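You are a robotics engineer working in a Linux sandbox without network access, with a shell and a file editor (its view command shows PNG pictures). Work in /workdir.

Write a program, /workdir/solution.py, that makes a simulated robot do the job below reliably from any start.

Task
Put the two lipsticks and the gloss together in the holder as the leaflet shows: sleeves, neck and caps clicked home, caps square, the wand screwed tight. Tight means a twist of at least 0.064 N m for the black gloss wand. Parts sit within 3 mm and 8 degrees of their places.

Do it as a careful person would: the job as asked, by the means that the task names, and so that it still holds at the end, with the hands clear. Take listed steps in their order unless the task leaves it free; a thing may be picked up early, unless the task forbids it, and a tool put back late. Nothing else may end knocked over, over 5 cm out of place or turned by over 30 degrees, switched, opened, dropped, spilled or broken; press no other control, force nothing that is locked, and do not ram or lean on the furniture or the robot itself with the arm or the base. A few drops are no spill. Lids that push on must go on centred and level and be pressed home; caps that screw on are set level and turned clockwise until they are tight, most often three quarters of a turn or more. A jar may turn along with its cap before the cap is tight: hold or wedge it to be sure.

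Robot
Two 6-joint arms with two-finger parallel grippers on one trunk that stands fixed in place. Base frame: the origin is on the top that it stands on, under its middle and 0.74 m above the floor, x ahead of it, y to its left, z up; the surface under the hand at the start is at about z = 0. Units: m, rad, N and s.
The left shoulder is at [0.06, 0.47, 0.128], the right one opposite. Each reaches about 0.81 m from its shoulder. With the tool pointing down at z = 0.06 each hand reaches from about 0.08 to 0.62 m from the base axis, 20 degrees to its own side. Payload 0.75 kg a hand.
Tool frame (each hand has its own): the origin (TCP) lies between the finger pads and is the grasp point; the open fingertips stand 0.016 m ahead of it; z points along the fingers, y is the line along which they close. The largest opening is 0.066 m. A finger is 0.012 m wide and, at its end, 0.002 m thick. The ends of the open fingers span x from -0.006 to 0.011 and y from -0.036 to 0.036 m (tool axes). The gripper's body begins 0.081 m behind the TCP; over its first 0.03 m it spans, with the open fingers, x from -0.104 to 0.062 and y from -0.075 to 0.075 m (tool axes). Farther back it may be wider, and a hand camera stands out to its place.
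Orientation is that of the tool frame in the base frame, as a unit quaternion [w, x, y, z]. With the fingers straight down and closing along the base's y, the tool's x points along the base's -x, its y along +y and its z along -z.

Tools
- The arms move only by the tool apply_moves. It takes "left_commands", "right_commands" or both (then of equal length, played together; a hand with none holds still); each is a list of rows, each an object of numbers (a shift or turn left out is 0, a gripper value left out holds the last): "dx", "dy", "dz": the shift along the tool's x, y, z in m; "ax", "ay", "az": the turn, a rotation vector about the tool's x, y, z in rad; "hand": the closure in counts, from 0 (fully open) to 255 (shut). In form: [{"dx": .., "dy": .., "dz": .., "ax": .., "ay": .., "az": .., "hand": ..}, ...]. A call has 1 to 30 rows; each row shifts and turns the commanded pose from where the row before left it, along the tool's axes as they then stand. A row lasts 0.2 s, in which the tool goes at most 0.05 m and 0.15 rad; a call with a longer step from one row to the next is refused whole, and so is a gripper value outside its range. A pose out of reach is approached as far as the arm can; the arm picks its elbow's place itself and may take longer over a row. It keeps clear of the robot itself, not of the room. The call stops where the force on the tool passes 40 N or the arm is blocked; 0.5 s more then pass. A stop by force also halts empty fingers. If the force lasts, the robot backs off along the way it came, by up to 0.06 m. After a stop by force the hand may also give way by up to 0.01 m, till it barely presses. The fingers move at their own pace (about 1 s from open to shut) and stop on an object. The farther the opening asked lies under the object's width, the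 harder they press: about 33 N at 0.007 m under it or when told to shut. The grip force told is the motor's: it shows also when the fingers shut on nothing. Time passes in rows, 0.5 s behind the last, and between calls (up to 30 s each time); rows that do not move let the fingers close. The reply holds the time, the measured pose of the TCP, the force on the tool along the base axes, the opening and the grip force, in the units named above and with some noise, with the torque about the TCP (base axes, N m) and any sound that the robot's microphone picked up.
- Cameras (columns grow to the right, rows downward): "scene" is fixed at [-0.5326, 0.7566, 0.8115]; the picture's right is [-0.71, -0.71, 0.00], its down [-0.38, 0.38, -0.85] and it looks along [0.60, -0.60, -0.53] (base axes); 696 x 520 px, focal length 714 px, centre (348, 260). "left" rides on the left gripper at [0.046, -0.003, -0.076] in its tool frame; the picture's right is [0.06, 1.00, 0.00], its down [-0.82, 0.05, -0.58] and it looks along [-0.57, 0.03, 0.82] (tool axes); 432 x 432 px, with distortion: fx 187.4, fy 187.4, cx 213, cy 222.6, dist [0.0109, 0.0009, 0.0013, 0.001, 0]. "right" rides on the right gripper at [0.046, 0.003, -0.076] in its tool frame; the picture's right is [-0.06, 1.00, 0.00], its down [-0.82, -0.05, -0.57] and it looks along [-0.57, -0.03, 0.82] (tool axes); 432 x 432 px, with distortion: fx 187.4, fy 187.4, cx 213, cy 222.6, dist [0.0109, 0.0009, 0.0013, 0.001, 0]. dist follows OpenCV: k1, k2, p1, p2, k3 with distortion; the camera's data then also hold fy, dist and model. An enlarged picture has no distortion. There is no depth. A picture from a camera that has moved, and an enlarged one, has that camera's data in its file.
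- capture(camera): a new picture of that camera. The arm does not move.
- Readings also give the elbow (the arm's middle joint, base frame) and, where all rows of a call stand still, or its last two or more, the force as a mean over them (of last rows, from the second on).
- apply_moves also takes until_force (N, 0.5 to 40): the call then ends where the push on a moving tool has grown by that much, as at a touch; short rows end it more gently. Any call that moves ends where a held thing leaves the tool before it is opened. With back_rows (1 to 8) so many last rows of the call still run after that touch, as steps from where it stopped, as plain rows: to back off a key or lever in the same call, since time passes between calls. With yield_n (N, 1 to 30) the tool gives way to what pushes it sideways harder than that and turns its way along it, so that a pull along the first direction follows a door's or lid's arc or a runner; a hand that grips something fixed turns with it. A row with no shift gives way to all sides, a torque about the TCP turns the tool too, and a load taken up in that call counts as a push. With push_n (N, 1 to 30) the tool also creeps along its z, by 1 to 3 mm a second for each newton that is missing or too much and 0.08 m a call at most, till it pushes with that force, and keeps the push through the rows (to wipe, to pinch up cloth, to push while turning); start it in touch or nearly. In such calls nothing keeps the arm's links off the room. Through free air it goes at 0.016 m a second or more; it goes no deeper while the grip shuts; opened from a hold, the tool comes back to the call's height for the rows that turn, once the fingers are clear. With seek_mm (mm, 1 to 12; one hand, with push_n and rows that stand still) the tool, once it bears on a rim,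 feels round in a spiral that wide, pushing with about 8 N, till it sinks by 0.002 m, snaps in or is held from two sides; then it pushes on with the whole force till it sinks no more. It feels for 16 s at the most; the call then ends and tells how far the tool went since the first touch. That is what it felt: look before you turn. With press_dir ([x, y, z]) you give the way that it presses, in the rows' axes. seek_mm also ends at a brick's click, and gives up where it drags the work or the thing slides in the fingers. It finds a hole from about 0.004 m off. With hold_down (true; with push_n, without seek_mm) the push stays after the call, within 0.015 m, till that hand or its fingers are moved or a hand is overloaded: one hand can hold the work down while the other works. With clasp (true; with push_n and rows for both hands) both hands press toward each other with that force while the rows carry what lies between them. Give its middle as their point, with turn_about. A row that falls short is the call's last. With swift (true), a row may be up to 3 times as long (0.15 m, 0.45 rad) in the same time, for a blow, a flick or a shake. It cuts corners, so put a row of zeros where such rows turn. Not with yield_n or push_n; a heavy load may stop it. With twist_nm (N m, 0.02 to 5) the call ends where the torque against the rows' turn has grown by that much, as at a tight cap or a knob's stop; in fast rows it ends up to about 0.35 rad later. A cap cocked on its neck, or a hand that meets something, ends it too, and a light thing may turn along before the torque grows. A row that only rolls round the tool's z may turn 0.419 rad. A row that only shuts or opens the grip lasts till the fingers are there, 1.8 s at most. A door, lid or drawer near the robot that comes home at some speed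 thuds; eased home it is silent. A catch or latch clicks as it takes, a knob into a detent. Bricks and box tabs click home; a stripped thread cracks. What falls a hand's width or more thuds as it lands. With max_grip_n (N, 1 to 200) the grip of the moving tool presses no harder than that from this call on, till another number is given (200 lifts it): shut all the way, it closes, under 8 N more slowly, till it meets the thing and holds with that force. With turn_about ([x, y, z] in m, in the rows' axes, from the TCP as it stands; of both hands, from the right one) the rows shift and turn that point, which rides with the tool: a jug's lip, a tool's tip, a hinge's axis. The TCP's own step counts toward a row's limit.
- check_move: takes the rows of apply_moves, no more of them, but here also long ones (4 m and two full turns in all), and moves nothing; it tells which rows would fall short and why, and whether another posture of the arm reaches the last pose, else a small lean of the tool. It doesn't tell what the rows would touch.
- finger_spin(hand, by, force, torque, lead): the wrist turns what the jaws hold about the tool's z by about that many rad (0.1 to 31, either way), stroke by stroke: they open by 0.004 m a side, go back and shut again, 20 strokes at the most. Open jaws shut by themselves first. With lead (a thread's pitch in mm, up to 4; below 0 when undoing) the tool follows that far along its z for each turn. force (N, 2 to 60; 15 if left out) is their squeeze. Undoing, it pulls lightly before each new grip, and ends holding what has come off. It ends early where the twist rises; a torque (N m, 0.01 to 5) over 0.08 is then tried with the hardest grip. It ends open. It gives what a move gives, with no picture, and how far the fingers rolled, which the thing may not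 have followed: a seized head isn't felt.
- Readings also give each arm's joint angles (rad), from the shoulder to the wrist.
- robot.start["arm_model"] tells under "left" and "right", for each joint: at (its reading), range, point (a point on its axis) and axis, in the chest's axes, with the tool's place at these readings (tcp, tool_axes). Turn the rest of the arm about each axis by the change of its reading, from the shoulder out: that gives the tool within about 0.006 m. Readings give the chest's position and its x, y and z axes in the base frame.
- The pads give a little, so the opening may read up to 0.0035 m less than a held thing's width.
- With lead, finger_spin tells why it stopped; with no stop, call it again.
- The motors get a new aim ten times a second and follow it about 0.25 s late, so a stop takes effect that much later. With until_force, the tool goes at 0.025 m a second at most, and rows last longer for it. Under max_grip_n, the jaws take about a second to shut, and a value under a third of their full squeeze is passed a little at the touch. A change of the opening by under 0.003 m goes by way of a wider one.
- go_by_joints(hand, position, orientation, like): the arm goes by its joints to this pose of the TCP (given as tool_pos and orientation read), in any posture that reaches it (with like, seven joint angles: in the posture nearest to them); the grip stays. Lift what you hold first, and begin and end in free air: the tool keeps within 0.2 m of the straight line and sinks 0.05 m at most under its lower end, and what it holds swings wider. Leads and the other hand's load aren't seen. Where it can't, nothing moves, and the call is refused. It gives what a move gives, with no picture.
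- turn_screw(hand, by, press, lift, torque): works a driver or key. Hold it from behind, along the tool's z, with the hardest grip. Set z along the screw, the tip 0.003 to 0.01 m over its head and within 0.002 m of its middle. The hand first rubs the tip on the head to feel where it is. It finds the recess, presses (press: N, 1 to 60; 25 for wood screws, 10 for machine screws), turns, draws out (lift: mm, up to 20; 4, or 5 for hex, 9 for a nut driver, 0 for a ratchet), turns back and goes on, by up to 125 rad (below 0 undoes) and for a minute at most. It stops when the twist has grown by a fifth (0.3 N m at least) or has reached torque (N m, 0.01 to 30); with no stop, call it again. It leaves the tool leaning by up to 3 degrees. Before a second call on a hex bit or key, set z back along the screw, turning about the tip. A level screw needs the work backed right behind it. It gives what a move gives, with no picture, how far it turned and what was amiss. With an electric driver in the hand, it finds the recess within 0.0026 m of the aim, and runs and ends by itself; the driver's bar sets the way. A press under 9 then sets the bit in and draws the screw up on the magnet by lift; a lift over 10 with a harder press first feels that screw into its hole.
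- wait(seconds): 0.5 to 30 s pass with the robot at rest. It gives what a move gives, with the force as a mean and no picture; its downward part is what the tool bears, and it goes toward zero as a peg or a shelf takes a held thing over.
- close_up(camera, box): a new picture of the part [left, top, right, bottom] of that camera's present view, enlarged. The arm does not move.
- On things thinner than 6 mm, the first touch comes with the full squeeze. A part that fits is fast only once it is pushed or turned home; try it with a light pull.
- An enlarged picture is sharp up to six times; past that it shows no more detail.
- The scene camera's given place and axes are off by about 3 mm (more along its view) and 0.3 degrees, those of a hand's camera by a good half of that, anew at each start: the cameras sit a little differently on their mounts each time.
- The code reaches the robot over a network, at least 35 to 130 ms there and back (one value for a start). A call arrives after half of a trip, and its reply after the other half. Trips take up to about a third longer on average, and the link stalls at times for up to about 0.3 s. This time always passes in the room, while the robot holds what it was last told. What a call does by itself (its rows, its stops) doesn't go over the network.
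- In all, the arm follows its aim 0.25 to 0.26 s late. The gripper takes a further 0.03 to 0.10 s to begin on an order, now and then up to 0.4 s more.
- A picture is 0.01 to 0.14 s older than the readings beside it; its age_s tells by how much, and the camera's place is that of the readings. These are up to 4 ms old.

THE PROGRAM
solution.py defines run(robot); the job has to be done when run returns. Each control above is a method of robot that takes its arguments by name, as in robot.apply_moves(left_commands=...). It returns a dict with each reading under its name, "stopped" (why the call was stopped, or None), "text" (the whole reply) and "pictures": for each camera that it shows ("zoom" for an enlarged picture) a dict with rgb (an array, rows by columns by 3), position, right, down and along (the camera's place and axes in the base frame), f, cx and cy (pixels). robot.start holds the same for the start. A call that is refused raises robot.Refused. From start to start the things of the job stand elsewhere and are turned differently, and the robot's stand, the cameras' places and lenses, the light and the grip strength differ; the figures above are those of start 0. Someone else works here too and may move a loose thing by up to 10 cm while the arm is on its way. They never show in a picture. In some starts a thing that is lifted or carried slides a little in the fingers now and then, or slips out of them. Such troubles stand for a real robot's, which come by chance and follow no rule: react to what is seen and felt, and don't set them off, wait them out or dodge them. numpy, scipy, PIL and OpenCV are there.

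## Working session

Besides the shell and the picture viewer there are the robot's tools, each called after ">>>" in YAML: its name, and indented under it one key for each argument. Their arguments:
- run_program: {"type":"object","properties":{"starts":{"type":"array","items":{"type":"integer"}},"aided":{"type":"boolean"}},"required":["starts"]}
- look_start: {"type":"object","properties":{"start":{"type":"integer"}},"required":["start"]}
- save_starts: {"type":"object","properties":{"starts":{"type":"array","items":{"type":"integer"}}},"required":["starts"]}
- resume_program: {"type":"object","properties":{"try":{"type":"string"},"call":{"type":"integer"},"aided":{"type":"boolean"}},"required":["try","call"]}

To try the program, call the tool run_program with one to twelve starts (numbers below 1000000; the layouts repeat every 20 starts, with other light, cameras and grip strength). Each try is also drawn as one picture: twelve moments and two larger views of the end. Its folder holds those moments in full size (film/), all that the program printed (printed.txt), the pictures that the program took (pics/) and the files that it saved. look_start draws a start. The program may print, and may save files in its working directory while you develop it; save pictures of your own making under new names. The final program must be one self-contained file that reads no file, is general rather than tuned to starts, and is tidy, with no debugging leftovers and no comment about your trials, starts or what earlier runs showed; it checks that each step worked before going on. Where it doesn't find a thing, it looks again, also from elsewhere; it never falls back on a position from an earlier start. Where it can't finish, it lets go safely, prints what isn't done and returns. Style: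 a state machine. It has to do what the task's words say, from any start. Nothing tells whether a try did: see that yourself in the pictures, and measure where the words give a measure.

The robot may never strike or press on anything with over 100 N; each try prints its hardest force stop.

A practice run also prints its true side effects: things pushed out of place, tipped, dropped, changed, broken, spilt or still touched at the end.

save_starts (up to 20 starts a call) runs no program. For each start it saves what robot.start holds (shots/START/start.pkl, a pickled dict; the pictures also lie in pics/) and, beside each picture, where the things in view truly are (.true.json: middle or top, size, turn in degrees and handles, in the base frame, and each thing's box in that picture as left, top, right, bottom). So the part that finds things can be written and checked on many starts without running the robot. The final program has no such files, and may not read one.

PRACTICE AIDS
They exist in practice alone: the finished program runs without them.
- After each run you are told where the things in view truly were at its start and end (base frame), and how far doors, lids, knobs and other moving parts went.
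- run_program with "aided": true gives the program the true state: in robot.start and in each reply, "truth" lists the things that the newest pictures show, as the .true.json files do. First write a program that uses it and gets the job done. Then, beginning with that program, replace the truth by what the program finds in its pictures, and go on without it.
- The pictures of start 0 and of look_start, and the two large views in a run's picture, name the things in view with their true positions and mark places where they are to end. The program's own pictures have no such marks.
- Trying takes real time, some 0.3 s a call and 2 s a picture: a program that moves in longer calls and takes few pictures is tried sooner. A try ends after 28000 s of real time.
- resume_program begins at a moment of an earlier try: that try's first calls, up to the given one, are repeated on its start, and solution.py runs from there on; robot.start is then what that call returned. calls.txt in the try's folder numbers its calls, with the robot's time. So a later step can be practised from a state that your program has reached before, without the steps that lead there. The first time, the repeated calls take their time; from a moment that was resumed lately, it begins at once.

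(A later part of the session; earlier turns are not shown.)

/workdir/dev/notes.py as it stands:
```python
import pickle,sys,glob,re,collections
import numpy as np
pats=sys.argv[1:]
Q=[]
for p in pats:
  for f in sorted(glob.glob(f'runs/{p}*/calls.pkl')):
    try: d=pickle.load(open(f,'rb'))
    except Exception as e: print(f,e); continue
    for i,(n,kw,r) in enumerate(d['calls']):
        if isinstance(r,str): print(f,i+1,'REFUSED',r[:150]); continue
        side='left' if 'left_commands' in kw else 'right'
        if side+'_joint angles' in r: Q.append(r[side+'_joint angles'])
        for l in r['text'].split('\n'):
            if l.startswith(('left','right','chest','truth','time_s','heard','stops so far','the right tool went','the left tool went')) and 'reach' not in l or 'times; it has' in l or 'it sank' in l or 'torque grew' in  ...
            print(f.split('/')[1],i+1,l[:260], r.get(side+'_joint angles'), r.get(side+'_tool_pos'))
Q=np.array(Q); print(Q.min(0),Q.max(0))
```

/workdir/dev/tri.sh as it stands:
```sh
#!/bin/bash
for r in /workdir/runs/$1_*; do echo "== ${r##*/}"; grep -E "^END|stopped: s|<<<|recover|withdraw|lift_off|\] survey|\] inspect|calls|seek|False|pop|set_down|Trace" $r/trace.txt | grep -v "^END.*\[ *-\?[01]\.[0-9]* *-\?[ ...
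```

View /workdir/runs/044_start426/film.png

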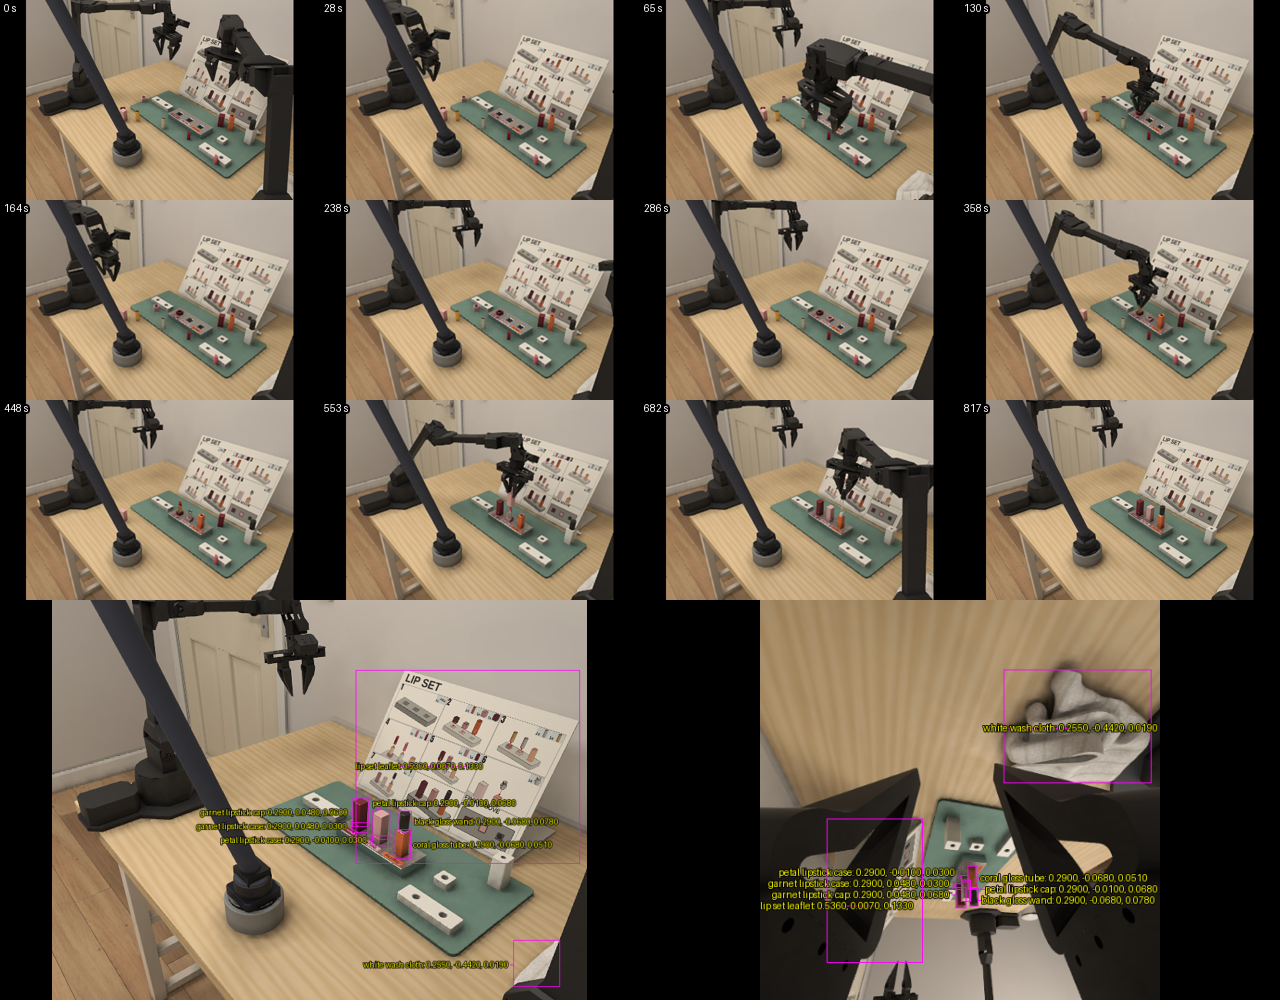

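```bash
cd /workdir; cat dev/strokes.py; grep -n -B22 -A8 "4.4 -6.4" runs/044_start436/trace.txt | cut -c1-190; sed -n '/choose wiper neck/,/advance wiper/p' runs/044_start436/trace.txt | cut -c1-190
```

```text
import pickle,sys,glob
import numpy as np
for p in sys.argv[1:]:
  for f in sorted(glob.glob(f'runs/{p}*/calls.pkl')):
    d=pickle.load(open(f,'rb')); out=[]; last=None
    for i,(n,kw,r) in enumerate(d['calls']):
        if isinstance(r,str): continue
        T={t['name']:t for t in r.get('truth') or []}
        w,nk=T.get('black gloss wand'),T.get('white wiper neck')
        side='left' if 'left_commands' in kw else 'right'
        rows=kw.get(side+'_commands',[])
        if n=='apply_moves' and set(rows[-1])=={'az'} and rows[-1]['az']>0 and w and last:
            out.append("%d/%s t%d w%.1f g%.0f"%((last[0]['yaw']-w['yaw'])%360, (int((last[1]['yaw']-nk['yaw']+20)%360-20) if nk and last[1] else '?'), w['tilt'], r[side+'_width']*1e3, r[side+'_grip_force']))
        if w: last=(w,nk)
    print(f.split('/')[1],' | '.join(out[:2]+['..']+out[8:]))
161-[166 t223] grasp silver sleeve
162-        settle 1 [-0.9  0.5  2.4] [0.1 0.1 0.1]
163-        settle 1 [-0.7  0.3 -3.7] [0.2 0.3 0.1]
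164-        move 5 [-0.5 -0.3 -2.1] [ 0.1  0.2 -0. ]
165-        settle 1 [-0.2  0.7  5.4] [-0.4 -0.5  0. ]
166-        settle 1 [ 0.4  0.2 -1.3] [ 0.2  0.3 -0. ]
167-        settle 1 [ 1.2 -0.  -0.4] [ 0.1  0.1 -0. ]
168-        move 3 [-0.1  0.1  1.1] [0.  0.1 0.2]
169-     width 15.3
170-[174 t231] bring silver sleeve
171-        travel 12 [-0.3 -1.6 -4.6] [ 0.1 -0.  -0.3]
172-     to left c0.8 pad [337.3 -60.1  65.1] hd -50 tilt 9 roll 0 op 24 | hold d[-0.8 -0.   0.7] r[ 0.  -0.6 -0. ]
173-     held [337.1 -61.4  73.1] tilt 1 | true tilt 0 err [-0.8  0.3  2.1]
174-[178 t235] insert silver sleeve
175-        move 1 [ 0.8 -1.1  2.8] [-0.5 -0.2  0.1]
176-        settle 1 [-0.7  2.  -7.4] [0.5 0.4 0. ]
177-        settle 1 [ 0.4  0.7 -1.5] [0.1 0.  0. ]
178-        settle 1 [ 0.4 -0.5  2. ] [-0.2 -0.1 -0. ]
179-        settle 1 [ 0.3 -0.5  2. ] [-0.2 -0.1 -0. ]
180-        settle 1 [-0.4  0.3 -4.3] [0.2 0.1 0. ]
181-         level 15.0 [ 0.4 -1.1 24.3] [6.1, -12.5, -1.2]
182-   #186 apply_moves stopped: stopped in row 5 (left hand): it sank and bears again, or is held from two sides; the commanded pose is now the measured one heard: snap
183:     seek -1 6 s [ 4.4 -6.4  2.6] ["left joints allow a turn about the tool's z of: [3.316, -2.618]", 'the left tool went since the first touch: [0.0015, -0.0009, -0.0162]', 'heard: snap
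184-[186 t247] press silver sleeve
185-[186 t247] check silver sleeve
186-        move 4 [ 0.2  0.1 -1. ] [ 0.1 -0.   0.2]
187-     refind True score 0.40 shift [0.  0.9 0.2] [337.1 -58.9  48.2] tilt 1 | true tilt 0 err [0.2 0.8 0.2] agree [  0  98 100] [86 87  0]
188-[192 t250] advance silver sleeve
189-[192 t250] choose garnet bullet
190-     pick right c0.0 pad [ 191.8 -242.5   26.4] hd 63 tilt 0 roll -0 op 24 cpu 1
191-[192 t250] approach garnet bullet
[330 t401] choose wiper neck
     pick right c0.3 pad [157.7  44.6   8.7] hd -22 tilt -0 roll 3 op 30 cpu 1
[330 t401] approach wiper neck
        travel 12 [-2.3 -0.7  1. ] [ 0.2  0.  -0.1]
     refind True score 0.47 shift [ 0.3 -0.4 -0.6] [159.1  43.7   8.6] tilt 105 | true tilt 105 err [ 0.2 -0.5  0.6] agree [ 0  0 96]
     this way by 7
[333 t406] grasp wiper neck
        settle 1 [-0.9 -0.9 -1. ] [-0.4  0.   0.1]
        settle 1 [0.2 0.7 0.5] [-0.1 -0.1  0.2]
        move 7 [ 0.   0.7 -0.3] [ 0.2  0.1 -0.1]
        move 3 [ 0.3  0.8 -0.6] [ 0.2 -0.   0. ]
     width 15.7
[338 t412] bring wiper neck
        travel 25 [ 0.3  0.5 -2.1] [ 0.3  0.3 -0.1]
     to right c8.5 pad [166.8 -80.1   8.1] hd 75 tilt 15 roll 0 op 26 | hold d[0.5 0.  0.2] r[ 0.  -0.3  0.1]
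     held [167.1 -79.4  24.6] tilt 90 | true tilt 90 err [0.2 1.3 0.6]
[342 t418] set_down wiper neck
        move 3 [ 0.  -1.4 -1.4] [-0.5 -0.   0.1]
        settle 1 [ 0.1 -0.7  0.8] [-0.1 -0.1  0. ]
        settle 1 [ 0.  -0.6  1.1] [-0.1 -0.1  0. ]
        settle 1 [ 0.1 -0.1  0.1] [ 0.  -0.1  0. ]
         level 1.5 [0.5 0.5 0.7] [-1.3, -3.8, 2.8]
         level -3.0 [ 0.3  0.3 -0.7] [0.4, -1.6, 14.2]
        move 4 [ 0.7  0.2 -0.9] [-0.3 -0.1  0.1]
[351 t427] choose wiper neck
     pick right c0.2 pad [166.7 -80.5   9.3] hd 75 tilt -35 roll 1 op 30 cpu 1
[351 t427] approach wiper neck
        travel 3 [ 2.8  9.5 67.5] [ 56.7 -16.1   0. ]
        travel 14 [-0.1  1.1  1.9] [0.6 0.  0.1]
     refind True score 0.41 shift [1.8 3.4 0.4] [168.8 -76.1   9.4] tilt 105 | true tilt 105 err [0.9 0.7 1.4] agree [ 0  0 85]
     this way by 22
[356 t434] grasp wiper neck
        settle 1 [-1.4  0.5 -1.1] [ 0.1 -0.  -0. ]
        settle 1 [-0.3 -0.   0. ] [-0.3  0.  -0. ]
        move 7 [-0.1  0.2  7.1] [-0.1 -0.1  0.2]
     width 29.9
[359 t439] withdraw wiper neck
        move 4 [ 0.5  0.7 -5.6] [ 0.3 -0.1 -0.1]
[362 t442] choose wiper neck
     pick left c3.5 pad [168.6 -76.9  10.3] hd -106 tilt 60 roll -7 op 30 cpu 1
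[362 t442] approach wiper neck
        travel 24 [-2.1 -1.5 -0.5] [-0.6  0.2 -0.4]
        travel 0 [307.8 457.6 130.1] [ 46.7 -20.5  -4.5]
        travel 21 [-3.9  0.4 -0.6] [-0.2  0.2  0. ]
     refind True score 0.32 shift [-0.9 -2.6 -0.4] [167.9 -78.7   8.9] tilt 105 | true tilt 105 err [ 0.  -1.9  0.9] agree [0 0 0]
     this way by 22
[368 t454] grasp wiper neck
        settle 1 [-1.2  1.2 -3. ] [ 0.3 -0.   0. ]
        settle 1 [-0.3 -1.1 -0.8] [ 0.4  0.3 -0. ]
        move 7 [ 0.1 -1.7  0.6] [-0.1 -0.1 -0.4]
        settle 1 [-0.5 -0.   1.3] [-0.3 -0.1 -0.1]
        settle 1 [0.5 0.  0.8] [-0.2 -0.1  0.2]
        move 3 [ 0.3  0.5 -1. ] [ 0.2  0.2 -0.3]
     width 16.4
[375 t462] bring wiper neck
        travel 40 [-1.1 -0.3  4. ] [-0.4  0.   0.6]
     to left c5.1 pad [246.5 -59.8  17.9] hd -180 tilt -46 roll -0 op 26 | hold d[-0.9  0.  -1.1] r[-0.  -1.1 -0. ]
     held [244.8 -60.1  41.3] tilt 1 | true tilt 0 err [-0.1 -0.2  0.3]
[380 t472] set_down wiper neck
        move 4 [-0.7  0.3 -2.7] [ 0.1  0.5 -0.1]
        settle 1 [ 0.7 -0.2 -0.7] [-0.2 -0.2  0.1]
        settle 1 [ 0.8 -0.1 -0.4] [-0.2 -0.2  0.1]
        settle 1 [ 0.2  1.3 -0.3] [ 0.4  0.  -0.1]
        settle 1 [ 0.2  0.8 -0.4] [ 0.1 -0.   0.1]
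        settle 1 [ 0.2 -1.   1.2] [-0.1  0.1 -0.1]
         level 1.5 [ 0.   1.6 -0.5] [-1.1, -2.4, 4.8]
         level -3.0 [ 0.3  1.3 -0.5] [-1.9, 19.8, 7.7]
        move 5 [-0.1  2.  -3.7] [-0.   0.  -0.2]
[391 t484] choose wiper neck
     pick right c0.0 pad [246.8 -59.8  26.5] hd 72 tilt 0 roll -0 op 24 cpu 1
[391 t484] approach wiper neck
        travel 20 [-1.6  0.3  3.2] [ 0.5 -0.8  0.2]
        travel 0 [ 228.  -443.1  124.9] [ 9.6  0.3 35.1]
        travel 22 [ 0.4 -0.1  1. ] [ 0.3 -0.4  0.4]
     refind True score 0.48 shift [1.4 1.4 0.6] [248.2 -58.4  19.6] tilt 0 | true tilt 0 err [1.3 0.5 0.6] agree [  0   0 100]
     this way by 6
[397 t496] grasp wiper neck
        move 5 [-0.3 -0.4  1. ] [-0.2 -0.   0.1]
        settle 1 [-0.1 -0.4  0.3] [-0.1  0.1  0.1]
        move 3 [-0.1 -0.6 -0.4] [-0.2  0.  -0.1]
     width 11.3
[401 t501] bring wiper neck
        travel 15 [ 1.8 -2.2  3.8] [ 0.1 -0.2 -0. ]
     to right c0.0 pad [ 337.  -118.    94.1] hd 0 tilt 1 roll 0 op 20 | hold d[ 0.8 -0.  -0.7] r[ 0.1  1.6 -0. ]
     held [ 338.8 -120.1  111.7] tilt 1 | true tilt 1 err [-0.1 -0.2  0.7]
[405 t505] insert wiper neck
        move 3 [ 1.5  0.6 -0.1] [ 0.1 -0.3  0. ]
        settle 1 [-0.7 -0.3 -1.8] [-0.2  0.1 -0.1]
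        settle 1 [-0.2  1.   1.2] [ 0.1  0.1 -0.1]
        settle 1 [ 0.4  0.4 -1.6] [ 0.2 -0.1  0. ]
        settle 1 [-0.2 -0.4 -0. ] [-0.2  0.1  0.1]
         level 6.0 [-0.4  0.9  4.4] [1.0, 0.9, 4.3]
         level 1.5 [-0.8  1.3  1.2] [1.4, 2.1, 5.0]
   #413 apply_moves stopped: None heard: snap
         level -3.0 [ 0.4  1.2 -0.5] [0.2, 0.0, 12.8]
[413 t513] press wiper neck
[413 t513] check wiper neck
        move 4 [-0.4  0.8 -3.2] [-0.3  0.3 -0.2]
     refind True score 0.46 shift [0.3 0.1 0.3] [ 337.5 -117.9   87.3] tilt 0 | true tilt 0 err [0.6 0.  0.3] agree [ 0 88 96] [87 88  0]
[419 t516] advance wiper neck
```

>>> run_program:
  starts: [450,451,453,457,455,463]
  aided: true

```text
start 450: the program ran to its end; ended at 739 s after 561 calls; force stops 0; side effects: none; picture: runs/045_start450/film.png
truly, at the start (base frame, m): garnet lipstick case middle [0.472, 0.279, 0.012], turned -175.0 degrees; garnet lipstick bullet middle [0.482, -0.048, 0.018], turned 113.0 degrees; petal lipstick case middle [0.339, 0.302, 0.012], turned 52.0 degrees; petal lipstick bullet middle [0.192, -0.186, 0.018], turned -33.0 degrees; coral gloss tube middle [0.486, -0.253, 0.033], turned 106.0 degrees; gold twist sleeve middle [0.415, -0.038, 0.032], turned 28.0 degrees; garnet lipstick cap middle [0.261, -0.075, 0.034], turned 99.0 degrees; silver twist sleeve middle [0.482, 0.181, 0.024], turned 74.0 degrees; petal lipstick cap middle [0.214, 0.219, 0.026], turned -69.0 degrees; white wiper neck middle [0.491, -0.146, 0.011], turned -144.0 degrees; black gloss wand middle [0.43, -0.225, 0.06], turned 90.0 degrees; lilac tray middle [0.44, -0.705, 0.018], turned -90.0 degrees; steel lipstick holder middle [0.34, -0.01, 0.019], turned -90.0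 degrees; green work board middle [0.35, -0.01, 0.035], turned -90.0 degrees; white tray middle [0.125, -0.662, 0.018], turned -90.0 degrees; white wash cloth middle [0.305, -0.442, 0.019]
truly, at the end (base frame, m): garnet lipstick case middle [0.34, 0.048, 0.03], turned 90.0 degrees; petal lipstick case middle [0.34, -0.01, 0.03], turned 90.0 degrees; coral gloss tube middle [0.34, -0.068, 0.051], turned 88.0 degrees; gold twist sleeve middle [0.34, 0.048, 0.048], turned 12.0 degrees; garnet lipstick cap middle [0.34, 0.048, 0.068], turned 180.0 degrees; silver twist sleeve middle [0.34, -0.01, 0.048], turned 121.0 degrees; petal lipstick cap middle [0.34, -0.01, 0.068], turned 0.0 degrees; black gloss wand middle [0.34, -0.068, 0.078], turned -39.0 degrees; white wash cloth middle [0.305, -0.442, 0.019]
The set is together.

start 451: the program ran to its end; ended at 622 s after 483 calls; force stops 0; side effects: none; picture: runs/045_start451/film.png
truly, at the start (base frame, m): garnet lipstick case middle [0.304, 0.147, 0.02], turned 122.0 degrees; garnet lipstick bullet middle [0.267, -0.002, 0.026], turned 125.0 degrees; petal lipstick case middle [0.13, -0.053, 0.012], turned 163.0 degrees; petal lipstick bullet middle [0.284, 0.036, 0.026], turned -163.0 degrees; coral gloss tube middle [0.499, -0.345, 0.033], turned -154.0 degrees; gold twist sleeve middle [0.468, 0.008, 0.032], turned 39.0 degrees; garnet lipstick cap middle [0.468, 0.226, 0.026], turned 133.0 degrees; silver twist sleeve middle [0.337, 0.237, 0.024], turned -149.0 degrees; petal lipstick cap middle [0.299, 0.076, 0.034], turned -137.0 degrees; white wiper neck middle [0.217, -0.126, 0.011], turned -152.0 degrees; black gloss wand middle [0.43, -0.275, 0.06], turned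 90.0 degrees; steel lipstick holder middle [0.34, -0.06, 0.019], turned -90.0 degrees; green work board middle [0.35, -0.06, 0.035], turned -90.0 degrees; lip set leaflet middle [0.598, 0.043, 0.133], turned -91.0 degrees; white wash cloth middle [0.305, -0.492, 0.019]
truly, at the end (base frame, m): garnet lipstick case middle [0.34, -0.002, 0.03], turned 180.0 degrees; garnet lipstick bullet middle [0.34, -0.002, 0.07], turned 70.0 degrees; petal lipstick case middle [0.34, -0.06, 0.03], turned 90.0 degrees; petal lipstick bullet middle [0.341, -0.059, 0.07], turned 137.0 degrees; coral gloss tube middle [0.34, -0.118, 0.051], turned 178.0 degrees; gold twist sleeve middle [0.34, -0.002, 0.048], turned 77.0 degrees; garnet lipstick cap middle [0.34, -0.002, 0.068], turned 180.0 degrees; silver twist sleeve middle [0.34, -0.06, 0.048], turned 44.0 degrees; petal lipstick cap middle [0.34, -0.06, 0.068], turned 179.0 degrees; black gloss wand middle [0.34, -0.118, 0.078], turned -37.0 degrees; white wash cloth middle [0.305, -0.492, 0.019]; lip set leaflet middle [0.598, 0.043, 0.133], turned -91.0 degrees
The set is together.

start 453: the program ran to its end; ended at 641 s after 528 calls; force stops 0; side effects: none; picture: runs/045_start453/film.png
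truly, at the start (base frame, m): garnet lipstick case middle [0.207, -0.025, 0.02], turned -39.0 degrees; garnet lipstick bullet middle [0.138, -0.038, 0.018], turned -73.0 degrees; petal lipstick case middle [0.436, 0.011, 0.012], turned -66.0 degrees; petal lipstick bullet middle [0.223, 0.075, 0.026], turned -167.0 degrees; coral gloss tube middle [0.276, -0.199, 0.041], turned -79.0 degrees; gold twist sleeve middle [0.161, -0.084, 0.024], turned -179.0 degrees; garnet lipstick cap middle [0.247, 0.329, 0.026], turned -146.0 degrees; silver twist sleeve middle [0.378, -0.036, 0.032], turned -55.0 degrees; petal lipstick cap middle [0.15, 0.141, 0.026], turned 120.0 degrees; white wiper neck middle [0.183, 0.085, 0.019], turned -53.0 degrees; black gloss wand middle [0.38, -0.225, 0.06], turned 90.0 degrees; steel lipstick holder middle [0.29, -0.01, 0.019], turned -90.0 degrees; green work board middle [0.3, -0.01, 0.035], turned -90.0 degrees; lip set leaflet middle [0.565, -0.01, 0.133], turned -90.0 degrees; white wash cloth middle [0.255, -0.442, 0.019]
truly, at the end (base frame, m): garnet lipstick case middle [0.29, 0.048, 0.03], turned 0.0 degrees; petal lipstick case middle [0.29, -0.01, 0.03], turned 90.0 degrees; petal lipstick bullet middle [0.29, -0.01, 0.07], turned -114.0 degrees; coral gloss tube middle [0.29, -0.068, 0.051], turned -92.0 degrees; garnet lipstick cap middle [0.29, 0.048, 0.068], turned -90.0 degrees; silver twist sleeve middle [0.29, -0.01, 0.048], turned -94.0 degrees; petal lipstick cap middle [0.29, -0.01, 0.068], turned -179.0 degrees; black gloss wand middle [0.29, -0.068, 0.078], turned -42.0 degrees; white wash cloth middle [0.255, -0.442, 0.019]; lilac tray middle [0.39, -0.705, 0.018], turned -90.0 degrees
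The set is together.

start 457: the program ran to its end; ended at 624 s after 518 calls; force stops 0; side effects: none; picture: runs/045_start457/film.png
truly, at the start (base frame, m): garnet lipstick case middle [0.154, 0.286, 0.012], turned -157.0 degrees; garnet lipstick bullet middle [0.406, -0.077, 0.026], turned -122.0 degrees; petal lipstick case middle [0.187, 0.073, 0.02], turned 154.0 degrees; petal lipstick bullet middle [0.376, -0.074, 0.026], turned 178.0 degrees; coral gloss tube middle [0.143, -0.012, 0.033], turned 81.0 degrees; gold twist sleeve middle [0.461, 0.235, 0.024], turned -44.0 degrees; garnet lipstick cap middle [0.253, 0.209, 0.034], turned 49.0 degrees; silver twist sleeve middle [0.403, 0.297, 0.024], turned 50.0 degrees; petal lipstick cap middle [0.197, 0.001, 0.034], turned -96.0 degrees; white wiper neck middle [0.373, 0.038, 0.019], turned -33.0 degrees; black gloss wand middle [0.38, -0.225, 0.06], turned 90.0 degrees; steel lipstick holder middle [0.29, -0.01, 0.019], turned -90.0 degrees; green work board middle [0.3, -0.01, 0.035], turned -90.0 degrees; lip set leaflet middle [0.555, -0.049, 0.133], turned -92.0 degrees
truly, at the end (base frame, m): garnet lipstick case middle [0.29, 0.048, 0.03], turned -90.0 degrees; garnet lipstick bullet middle [0.29, 0.048, 0.07], turned -151.0 degrees; petal lipstick case middle [0.29, -0.01, 0.03], turned 90.0 degrees; petal lipstick bullet middle [0.291, -0.01, 0.07], turned 140.0 degrees; coral gloss tube middle [0.29, -0.068, 0.051], turned 0.0 degrees; gold twist sleeve middle [0.29, 0.048, 0.048], turned -40.0 degrees; garnet lipstick cap middle [0.29, 0.048, 0.068], turned 90.0 degrees; silver twist sleeve middle [0.29, -0.01, 0.048], turned 69.0 degrees; petal lipstick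 cap middle [0.29, -0.01, 0.068], turned 180.0 degrees; white wiper neck middle [0.29, -0.068, 0.088], turned -150.0 degrees; black gloss wand middle [0.29, -0.068, 0.082], turned -178.0 degrees; white wash cloth middle [0.255, -0.442, 0.019]; lilac tray middle [0.39, -0.705, 0.018], turned -90.0 degrees; lip set leaflet middle [0.555, -0.049, 0.133], turned -92.0 degrees
The wiper neck has come loose.
Not done: gloss wand.

start 455: the program ran to its end; ended at 1001 s after 748 calls; force stops 0; side effects: none; picture: runs/045_start455/film.png
truly, at the start (base frame, m): garnet lipstick case middle [0.447, -0.055, 0.011], turned 66.0 degrees; garnet lipstick bullet middle [0.358, -0.303, 0.006], turned 180.0 degrees; petal lipstick case middle [0.384, 0.292, 0.012], turned -156.0 degrees; petal lipstick bullet middle [0.403, -0.142, 0.026], turned 96.0 degrees; coral gloss tube middle [0.264, -0.345, 0.033], turned 113.0 degrees; gold twist sleeve middle [0.15, 0.079, 0.024], turned -138.0 degrees; garnet lipstick cap middle [0.196, 0.054, 0.034], turned -129.0 degrees; silver twist sleeve middle [0.445, 0.076, 0.024], turned -78.0 degrees; petal lipstick cap middle [0.136, 0.219, 0.026], turned -92.0 degrees; white wiper neck middle [0.42, -0.357, 0.008], turned 129.0 degrees; black gloss wand middle [0.38, -0.225, 0.06], turned 90.0 degrees; steel lipstick holder middle [0.29, -0.01, 0.019], turned -90.0 degrees; green work board middle [0.3, -0.01, 0.035], turned -90.0 degrees; lip set leaflet middle [0.565, -0.01, 0.133], turned -90.0 degrees; white wash cloth middle [0.255, -0.442, 0.019]
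truly, at the end (base frame, m): garnet lipstick case middle [0.29, 0.048, 0.03], turned 180.0 degrees; petal lipstick case middle [0.29, -0.01, 0.03], turned -90.0 degrees; petal lipstick bullet middle [0.29, -0.01, 0.07], turned 58.0 degrees; coral gloss tube middle [0.29, -0.068, 0.051], turned 89.0 degrees; garnet lipstick cap middle [0.29, 0.048, 0.068], turned -90.0 degrees; silver twist sleeve middle [0.29, -0.01, 0.048], turned 78.0 degrees; petal lipstick cap middle [0.29, -0.01, 0.068], turned 0.0 degrees; black gloss wand middle [0.29, -0.068, 0.078], turned -139.0 degrees; white wash cloth middle [0.255, -0.442, 0.019]; lilac tray middle [0.39, -0.705, 0.018], turned -90.0 degrees
The set is together.

start 463: the program ran to its end; ended at 843 s after 578 calls; force stops 0; side effects: none; picture: runs/045_start463/film.png
truly, at the start (base frame, m): garnet lipstick case middle [0.167, 0.066, 0.016], turned 151.0 degrees; garnet lipstick bullet middle [0.397, -0.188, 0.026], turned -90.0 degrees; petal lipstick case middle [0.394, -0.012, 0.02], turned 147.0 degrees; petal lipstick bullet middle [0.15, 0.153, 0.006], turned 90.0 degrees; coral gloss tube middle [0.375, -0.316, 0.01], turned -179.0 degrees; gold twist sleeve middle [0.34, 0.214, 0.032], turned 8.0 degrees; garnet lipstick cap middle [0.243, 0.219, 0.034], turned -154.0 degrees; silver twist sleeve middle [0.443, -0.068, 0.024], turned 40.0 degrees; petal lipstick cap middle [0.129, 0.24, 0.026], turned 42.0 degrees; white wiper neck middle [0.206, 0.131, 0.019], turned 92.0 degrees; black gloss wand middle [0.38, -0.225, 0.06], turned 90.0 degrees; steel lipstick holder middle [0.29, -0.01, 0.019], turned -90.0 degrees; green work board middle [0.3, -0.01, 0.035],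 turned -90.0 degrees; lip set leaflet middle [0.565, -0.01, 0.133], turned -90.0 degrees; white wash cloth middle [0.255, -0.442, 0.019]
truly, at the end (base frame, m): garnet lipstick case middle [0.29, 0.048, 0.03], turned 180.0 degrees; garnet lipstick bullet middle [0.29, 0.048, 0.07], turned 59.0 degrees; petal lipstick case middle [0.291, -0.01, 0.03], turned 0.0 degrees; coral gloss tube middle [0.29, -0.068, 0.051], turned -2.0 degrees; gold twist sleeve middle [0.29, 0.048, 0.048], turned 44.0 degrees; garnet lipstick cap middle [0.29, 0.048, 0.068], turned -90.0 degrees; silver twist sleeve middle [0.291, -0.01, 0.048], turned -38.0 degrees; petal lipstick cap middle [0.291, -0.01, 0.068], turned 90.0 degrees; white wiper neck middle [0.29, -0.068, 0.087], turned 6.0 degrees; black gloss wand middle [0.29, -0.068, 0.078], turned -37.0 degrees; white wash cloth middle [0.255, -0.442, 0.019]; lilac tray middle [0.39, -0.705, 0.018], turned -90.0 degrees
The set is together.
```

```bash
cd /workdir; dev/tri.sh 045; python3 dev/notes.py 045
```

```text
== 045_start450
     refind False score -0.24 shift [-0.9 -3.1 -0.6] [465.8 274.6  12. ] tilt 0 | true tilt 0 err [-77.3  26.5  -0. ] <<< yaw err -2 true 5.0 agree [15  0 86]
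[53 t107] survey garnet case
[275 t408] inspect petal bullet
END gloss wand [-0.3 -0.1 -4. ] 0 -39.0
calls 561 cpu 149.106522634
== 045_start451
[316 t425] inspect wiper neck
END gloss wand [-0.2  0.1 -4. ] 0 -37.0
calls 483 cpu 102.978675552
== 045_start453
     seek -1 3 s [ 0.3  0.3 -1.7] 'went: [0.0, 0.0, -0.0103]']
[85 t146] withdraw petal case
     held [290.7  51.9  74.6] tilt 2 | true tilt 1 err [-1.   0.   2.6] <<<
END gloss wand [-0.1 -0.  -4. ] 0 -42.0
calls 528 cpu 107.005587987
== 045_start455
[46 t60] inspect garnet case
[50 t99] inspect garnet case
[53 t103] inspect garnet case
[56 t108] inspect garnet case
[75 t138] set_down garnet case
[97 t168] set_down garnet case
     seek -1 2 s [ 0.7 -0.3 -0.5] 'went: [0.0003, 0.0001, -0.0099]']
     seek -1 10 s [-0.  -0.4 -0.7] 'went: [-0.002, 0.0035, -0.0118]']
     seek -1 4 s [ 1.4  1.1 -1. ] 'went: [-0.0007, -0.0007, -0.0108]']
[254 t374] inspect garnet bullet
[261 t393] inspect garnet bullet
     held [145.8 -50.5  29.5] tilt 1 | true tilt 1 err [ 1.1  0.1 -4.5] <<<
[408 t561] inspect wiper neck
     held [143.   57.6  28.6] tilt 92 | true tilt 90 err [0.9 0.3 2.6] <<<
[429 t597] set_down wiper neck
[458 t638] set_down wiper neck
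[485 t670] set_down wiper neck
     refind False score 0.35 shift [ 2.2 -8.3  0.2] [150.2  50.8   9.3] tilt 80 | true tilt 105 err [ 0.2 -0.6  1.3] agree [ 20   0 100]
[501 t686] survey wiper neck
[548 t747] inspect wiper neck
[569 t803] set_down wiper neck
     refind True score 0.41 shift [1.3 0.3 2.3] [290.2 -67.2  84.3] tilt 0 | true tilt 7 err [ 0.6  0.5 -2.7] <<< agree [ 0 94 53] [86 90  0]
END gloss wand [-0.3  0.  -4. ] 0 -139.0
calls 748 cpu 163.095188049
== 045_start457
     seek -1 4 s [-0.1  0.6 -1.1] 'went: [0.0, 0.0, -0.0102]']
     refind True score 0.30 shift [-2.1  0.1 -0.5] [399.3 298.4  25. ] tilt 0 | true tilt 0 err [-2.4 -0.6  1. ] <<< agree [ 0  0 98]
   #450 apply_moves stopped: None heard: pop
calls 518 cpu 104.681999066
== 045_start463
     petal bullet [162.7 154.5   8.8] tilt 73 | true tilt 90 err [3.7 0.1 2.8] <<< margin 12 rival 
     seek -1 3 s [ 0.3  0.  -0.1] 'went: [0.0, 0.0, -0.0104]']
     seek -1 5 s [ 0.3 -0.6 -0.5] 'went: [-0.0003, -0.0002, -0.0105]']
[108 t182] inspect gloss tube
[111 t187] inspect gloss tube
[129 t231] set_down gloss tube
     seek -1 6 s [ 0.8 -0.9  0.5] 'went: [0.0, -0.004, -0.0189]']
[243 t374] inspect petal bullet
     refind True score 0.53 shift [-1.2  0.7 -0.2] [161.6 155.1   8.6] tilt 73 | true tilt 90 err [1.9 0.5 2.6] <<< agree [0 0 0]
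     [163.3 154.5  10.4] tilt 72 | true tilt 90 err [ 3.7 -0.2  4.4] <<< margin 19
[249 t390] inspect petal bullet
     refind True score 0.52 shift [ 2.3  0.  -0.9] [165.7 154.6   9.2] tilt 78 | true tilt 90 err [ 6.1 -0.1  3.2] <<< agree [0 0 0]
     [163.7 154.6  11.6] tilt 73 | true tilt 90 err [ 4.  -0.2  5.6] <<< margin 11
[253 t404] inspect petal bullet
     refind True score 0.53 shift [-3.3  0.4 -2.2] [160.4 154.9   9.4] tilt 75 | true tilt 90 err [0.8 0.1 3.4] <<< agree [0 0 0]
     [163.7 154.5  11. ] tilt 73 | true tilt 90 err [ 4.1 -0.3  5. ] <<< margin 9
[257 t419] inspect petal bullet
     refind True score 0.55 shift [ 3.3 -0.  -1.2] [167.  154.5   9.7] tilt 77 | true tilt 90 err [ 7.4 -0.3  3.7] <<< agree [10  0  0]
     [159.9 154.4   9. ] tilt 107 | true tilt 90 err [ 0.3 -0.4  3. ] <<< margin 0
     refind True score 0.67 shift [ 0.1 -0.5 -0.3] [160.1 154.    8.7] tilt 106 | true tilt 90 err [ 0.6 -0.9  2.7] <<< agree [40  0 84]
     held [398.5 193.1  41.6] tilt 9 | true tilt 18 err [-0.9 -3.8  0.6] <<<
[303 t526] set_down petal bullet
     seek -1 2 s [ 1.8 -1.5  0.3] 'went: [0.0017, 0.0001, -0.0003]', 'heard: snap']
END gloss wand [-0.2  0.  -4. ] 0 -37.0
calls 578 cpu 131.38118947
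[-0.147 -0.457  0.     0.52  -1.389  0.415 -2.704] [1.738 0.974 0.    2.538 1.222 1.957 2.41 ]
```

```bash
cd /workdir; sed -n '/choose wiper neck/,$p' runs/045_start457/trace.txt | grep -v "^END" | cut -c1-200; python3 dev/strokes.py 045
```

```text
[338 t427] choose wiper neck
     pick right c0.0 pad [373.1  39.6  27.1] hd 69 tilt 10 roll -0 op 24 cpu 0
[338 t427] approach wiper neck
        travel 1 [-82.8 -49.1  81.2] [ -3.1   9.  -68.7]
        travel 16 [ 1.1 -0.2  0.7] [ 0.3 -0.3 -0.3]
     refind True score 0.50 shift [ 0.3  1.  -0.4] [373.4  40.6  19.2] tilt 0 | true tilt 0 err [0.5 0.7 0.2] agree [  0   0 100]
     this way by 17
[343 t434] grasp wiper neck
        settle 1 [-0.3 -1.8 -1.5] [-0.5  0.3  0.1]
        settle 1 [ 0.5 -0.8  0.3] [ 0.  -0.   0.1]
        move 5 [0.8 0.3 1.2] [ 0.2 -0.1 -0.1]
        settle 1 [-0.4 -1.3 -1.5] [-0.4  0.1 -0.1]
        settle 1 [-0.  -0.1 -1.1] [ 0.  -0.  -0.1]
        settle 1 [1.1 0.9 1.9] [ 0.3 -0.1 -0.1]
        move 3 [1.6 0.7 3.3] [ 0.  -0.2  0.1]
     width 10.8
[351 t442] bring wiper neck
        travel 16 [-1.  -0.7 -2.1] [-0.2  0.3  0.1]
     to right c0.3 pad [291.8 -66.2  96.4] hd 10 tilt 10 roll 0 op 20 | hold d[2.9 0.1 4.2] r[ 0.1 11.7 -0. ]
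     held [290.  -67.1 100.2] tilt 12 | true tilt 12 err [ 0.6 -0.6  0.2]
[355 t446] bring wiper neck
        travel 5 [ 0.8  0.7 -0.6] [-0.   0.2  0.1]
     to right c1.4 pad [289.4 -67.  101. ] hd 20 tilt 22 roll 0 op 20 | hold d[ 0.5 -0.  -0.4] r[ 0.   0.3 -0. ]
     held [290.9 -65.3 106.5] tilt 0 | true tilt 0 err [0.5 0.1 0.5]
[359 t449] insert wiper neck
        move 2 [ 0.3 -0.9 -0.5] [-0.2 -0.  -0.2]
        settle 1 [-0.7 -0.2 -1.2] [-0.1  0.2  0.1]
        settle 1 [ 1.1 -0.1  0. ] [ 0.  -0.3 -0.4]
        settle 1 [-1.4  0.6 -0.7] [ 0.1  0.4 -0.1]
        settle 1 [ 0.2  0.1 -0.2] [-0.1 -0.   0.2]
         level 6.0 [-0.3 -1.2  5.1] [0.0, 0.0, 4.7]
         level 1.5 [-0.7 -0.8  0.4] [0.8, 1.7, 6.1]
   #367 apply_moves stopped: None heard: snap
         level -3.0 [ 0.3  0.2 -0.8] [0.3, 2.7, 9.6]
[367 t457] press wiper neck
[367 t457] check wiper neck
        move 3 [-0.4  0.4 -2.5] [-0.3  0.3  0.2]
     refind True score 0.49 shift [-0.  -0.4  0.5] [290.6 -66.7  87.5] tilt 0 | true tilt 0 err [ 0.2 -0.4  0.5] agree [ 0 67 48] [65 77  0]
[373 t460] advance wiper neck
[373 t460] choose gloss wand
     pick right c0.0 pad [ 381.3 -223.2   89. ] hd 34 tilt 0 roll -0 op 31 cpu 0
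[373 t460] approach gloss wand
        travel 1 [-92.3 156.2   5.8] [ 12.2 -19.9 -12.9]
        travel 10 [-0.4 -0.2  2.1] [ 0.2 -0.5 -0.1]
     refind True score 0.57 shift [-0.5  0.9 -0.6] [ 380.8 -222.5   59.4] tilt 0 | true tilt 0 err [-0.4  0.3 -0.6] agree [ 45   0 100]
[378 t466] grasp gloss wand
        settle 1 [ 0.3 -0.6 -1. ] [-0.1  0.2  0.1]
        move 7 [ 0.3 -0.6 -0.5] [-0.3  0.2 -0. ]
         out 4.5 [-0.1 -0.8  2.7] [1.5, -0.1, -6.9]
         out 9.0 [-0.2 -0.8  7.3] [0.2, 1.9, -6.8]
         out 13.5 [-0.2 -0.7 11.9] [0.5, 1.3, -7.5]
         out 18.0 [-0.2 -0.1 17. ] [0.5, 0.5, -6.0]
         out 22.5 [ 0.5  0.4 21. ] [0.5, 1.4, -8.0]
         out 27.0 [ 0.3  0.1 26.6] [1.6, 0.7, -6.8]
         out 31.5 [ 0.3  0.3 30.8] [1.6, 0.8, -7.7]
         out 36.0 [-0.2 -0.1 35.3] [1.4, 0.4, -7.2]
         out 40.5 [ 0.2  0.  39.8] [-0.6, 1.3, -6.2]
         out 45.0 [ 0.   0.1 43.1] [1.0, 0.7, -6.8]
         out 49.5 [-0.1 -0.  48. ] [0.8, 1.3, -6.5]
         out 54.0 [ 0.3 -0.7 52.3] [1.7, 0.6, -7.5]
         out 58.5 [ 0.6 -0.1 57.9] [0.2, 0.1, -6.3]
         out 63.0 [ 0.3 -0.2 61.2] [1.9, 0.7, -7.4]
         out 67.5 [-0.2 -0.2 65.7] [1.1, 0.4, -5.9]
         out 72.0 [-0.2 -0.2 70.2] [0.9, 1.0, -6.7]
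         out 76.5 [-0.4 -0.2 73.4] [-1.5, 0.0, -5.1]
     width 17.7
[398 t483] bring gloss wand
        travel 11 [ 0.2 -0.1 -0.5] [-0.1  0.1 -0.1]
     to right c0.0 pad [291.  -66.2 109.9] hd 10 tilt 0 roll -0 op 27 | hold d[ 1.3  0.1 -0.6] r[-0.   0.7  0. ]
     held [289.7 -66.3 154.1] tilt 1 | true tilt 1 err [ 0.3 -0.  -0.9]
[402 t486] insert gloss wand
        move 2 [ 1.  -0.5 -1.4] [-0.1 -0.1 -0. ]
        settle 1 [ 1.  -0.2 -1. ] [-0.1 -0.1 -0. ]
        settle 1 [ 0.2 -1.  -0. ] [-0.  -0.2  0.1]
        settle 1 [-0.2  0.2  0.1] [0.1 0.1 0.1]
         level 61.5 [ 0.3 -0.5 59.6] [4.8, 8.1, 3.8]
         level 57.0 [ 0.4 -0.1 58.9] [3.9, 8.0, 3.7]
         level 52.5 [ 0.7  0.4 53.3] [4.2, 8.1, 3.5]
         level 48.0 [ 0.4  0.1 47. ] [3.0, 5.1, 4.0]
         level 43.5 [ 0.3  1.2 42.6] [-3.3, -4.6, -0.3]
         level 39.0 [ 0.7 -0.1 38.5] [4.7, 8.2, 4.1]
         level 34.5 [ 0.5  0.3 34.2] [7.9, 13.8, 3.1]
         level 30.0 [ 0.1  0.  30.5] [4.7, 9.6, 3.0]
[414 t496] feed gloss wand
         level 28.0 [ 0.1  0.2 28. ] [2.5, 4.3, 4.4]
         level 23.5 [ 0.6  0.1 23.9] [1.7, 1.2, 5.4]
         level 19.0 [ 0.9  0.3 19.1] [0.6, 1.0, 5.7]
         level 14.5 [ 0.3  0.9 15. ] [0.5, 1.0, 4.5]
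         level 10.0 [0.2 0.1 9.6] [6.3, 10.6, 2.3]
         level 5.5 [ 0.2 -0.1  6.1] [1.2, 1.4, 5.6]
         level 1.0 [0.3 0.2 0.2] [1.6, 1.7, 5.1]
[422 t503] check gloss wand
        move 5 [0.7 1.  0.7] [-0.1  0.   0.2]
     refind True score 0.59 shift [0.2 0.4 0.5] [291.1 -65.8  82.5] tilt 0 | true tilt 0 err [0.7 0.4 0.5] agree [  0  91 100] [64 79  0]
     thread wand [-0.2 -0.   0. ] t0 y66.0 neck [-0.2 -0.   0. ] t0 y-91.0 diff 157
[428 t506] screw gloss wand
        travel 0 [ 1.1  3.5 -3.4] [  0.2  -0.4 -79.6]
        travel 15 [-1.8 -1.3 -0.9] [-0.1  0.3 -0.4]
        settle 1 [-0.  -0.5  0.3] [-0.1 -0.1  0.1]
        move 7 [1.1 1.9 1.1] [ 0.4 -0.3  0.2]
        settle 1 [-1.  -1.4 -0.9] [-0.4  0.2 -0. ]
        settle 1 [0.4 0.9 0.8] [ 0.2 -0.1 -0. ]
        settle 1 [-0.3 -0.3 -1.7] [ 0.1 -0.  -0. ]
       stroke 1 {} True [-0.  -0.1 -0.5]
       stroke 2 {} True [0.4 0.8 1.1]
   #450 apply_moves stopped: None heard: pop
       stroke 3 {} True [1.1 1.6 2.4]
        settle 1 [-0.8 -0.6 -1.6] [-0.6  0.3  0. ]
        settle 1 [0.5 2.  1.1] [ 0.5 -0.3  0.1]
        settle 1 [0.7 1.8 1.4] [ 0.5 -0.1  0.1]
       stroke 4 {} True [1.4 2.8 3.2]
        settle 1 [0.6 0.4 0.9] [ 0.3 -0.1  0.1]
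       stroke 5 {} True [0.8 0.3 1.4]
       stroke 6 {} True [1.1 0.6 2. ]
        settle 1 [0.6 0.6 1.7] [ 0.3 -0.3 -0. ]
       stroke 7 {} True [0.6 1.  2.5]
        settle 1 [-0.5 -0.5 -0.1] [0.  0.1 0.1]
       stroke 8 {} True [ 0.4 -0.3  0.9]
       stroke 9 {} True [ 0.6 -0.3  2. ]
       stroke 10 {} True [ 0.5 -0.3  2.4]
       stroke 11 {} True [ 0.8 -0.7  3.7]
        settle 1 [-0.1  0.6  1.1] [ 0.1  0.  -0.3]
       stroke 12 {} True [0.8 0.9 2. ]
        settle 1 [ 0.8 -0.2 -0.2] [-0.2 -0.1  0.2]
       stroke 13 {'twist_nm': 0.066} True [ 0.8 -0.4  1.4]
       stroke 14 {} True [ 1.4 -0.5  2.5]
        move 5 [-0.7  0.3 -1.2] [ 0.1  0.2 -0.1]
     thread wand [-0.2 -0.   0. ] t0 y-178.0 neck [-0.2 -0.   1. ] t0 y-150.0 diff 332
[516 t621] finish gloss wand
        travel 15 [-1.  -1.   1.2] [-0.3  0.1 -0.1]
calls 518 cpu 104.681999066
045_start450 68/2 t0 w17.8 g13 | 68/0 t1 w17.8 g16 | .. | 68/1 t1 w17.4 g16 | 68/1 t1 w17.7 g16 | 65/19 t1 w17.7 g16 | 41/41 t1 w17.6 g14 | 2/4 t1 w17.5 g16 | 43/41 t1 w18.0 g16
045_start451 69/2 t0 w17.6 g16 | 69/0 t0 w17.9 g13 | .. | 68/0 t0 w18.1 g16 | 69/0 t0 w17.9 g16 | 62/20 t1 w17.8 g14 | 38/38 t1 w17.5 g14 | 3/5 t0 w17.5 g12 | 44/43 t1 w18.0 g16
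045_start453 68/2 t0 w17.8 g14 | 68/1 t0 w17.5 g15 | .. | 68/1 t0 w17.7 g15 | 69/1 t1 w17.6 g14 | 63/20 t0 w17.6 g15 | 38/38 t0 w17.6 g14 | 2/4 t1 w17.7 g14 | 40/38 t0 w17.9 g14
045_start455 68/0 t6 w17.4 g16 | 68/0 t5 w17.6 g16 | .. | 68/1 t1 w17.6 g12 | 68/1 t1 w17.7 g13 | 68/1 t0 w18.2 g12 | 68/0 t1 w17.9 g12 | 55/19 t0 w17.4 g13 | 41/34 t2 w17.6 g13
045_start457 68/2 t0 w17.7 g12 | 68/0 t0 w17.8 g12 | .. | 68/69 t1 w18.1 g12 | 68/68 t1 w18.0 g16 | 69/68 t1 w17.7 g13 | 68/68 t0 w17.7 g16 | 68/68 t1 w17.7 g12 | 68/69 t1 w17.5 g13
045_start463 68/2 t0 w17.6 g14 | 68/1 t1 w18.1 g13 | .. | 69/0 t0 w18.0 g14 | 68/0 t0 w17.9 g14 | 65/21 t0 w18.0 g14 | 38/39 t1 w17.9 g13 | 2/3 t1 w17.4 g14 | 43/42 t0 w18.0 g14
```

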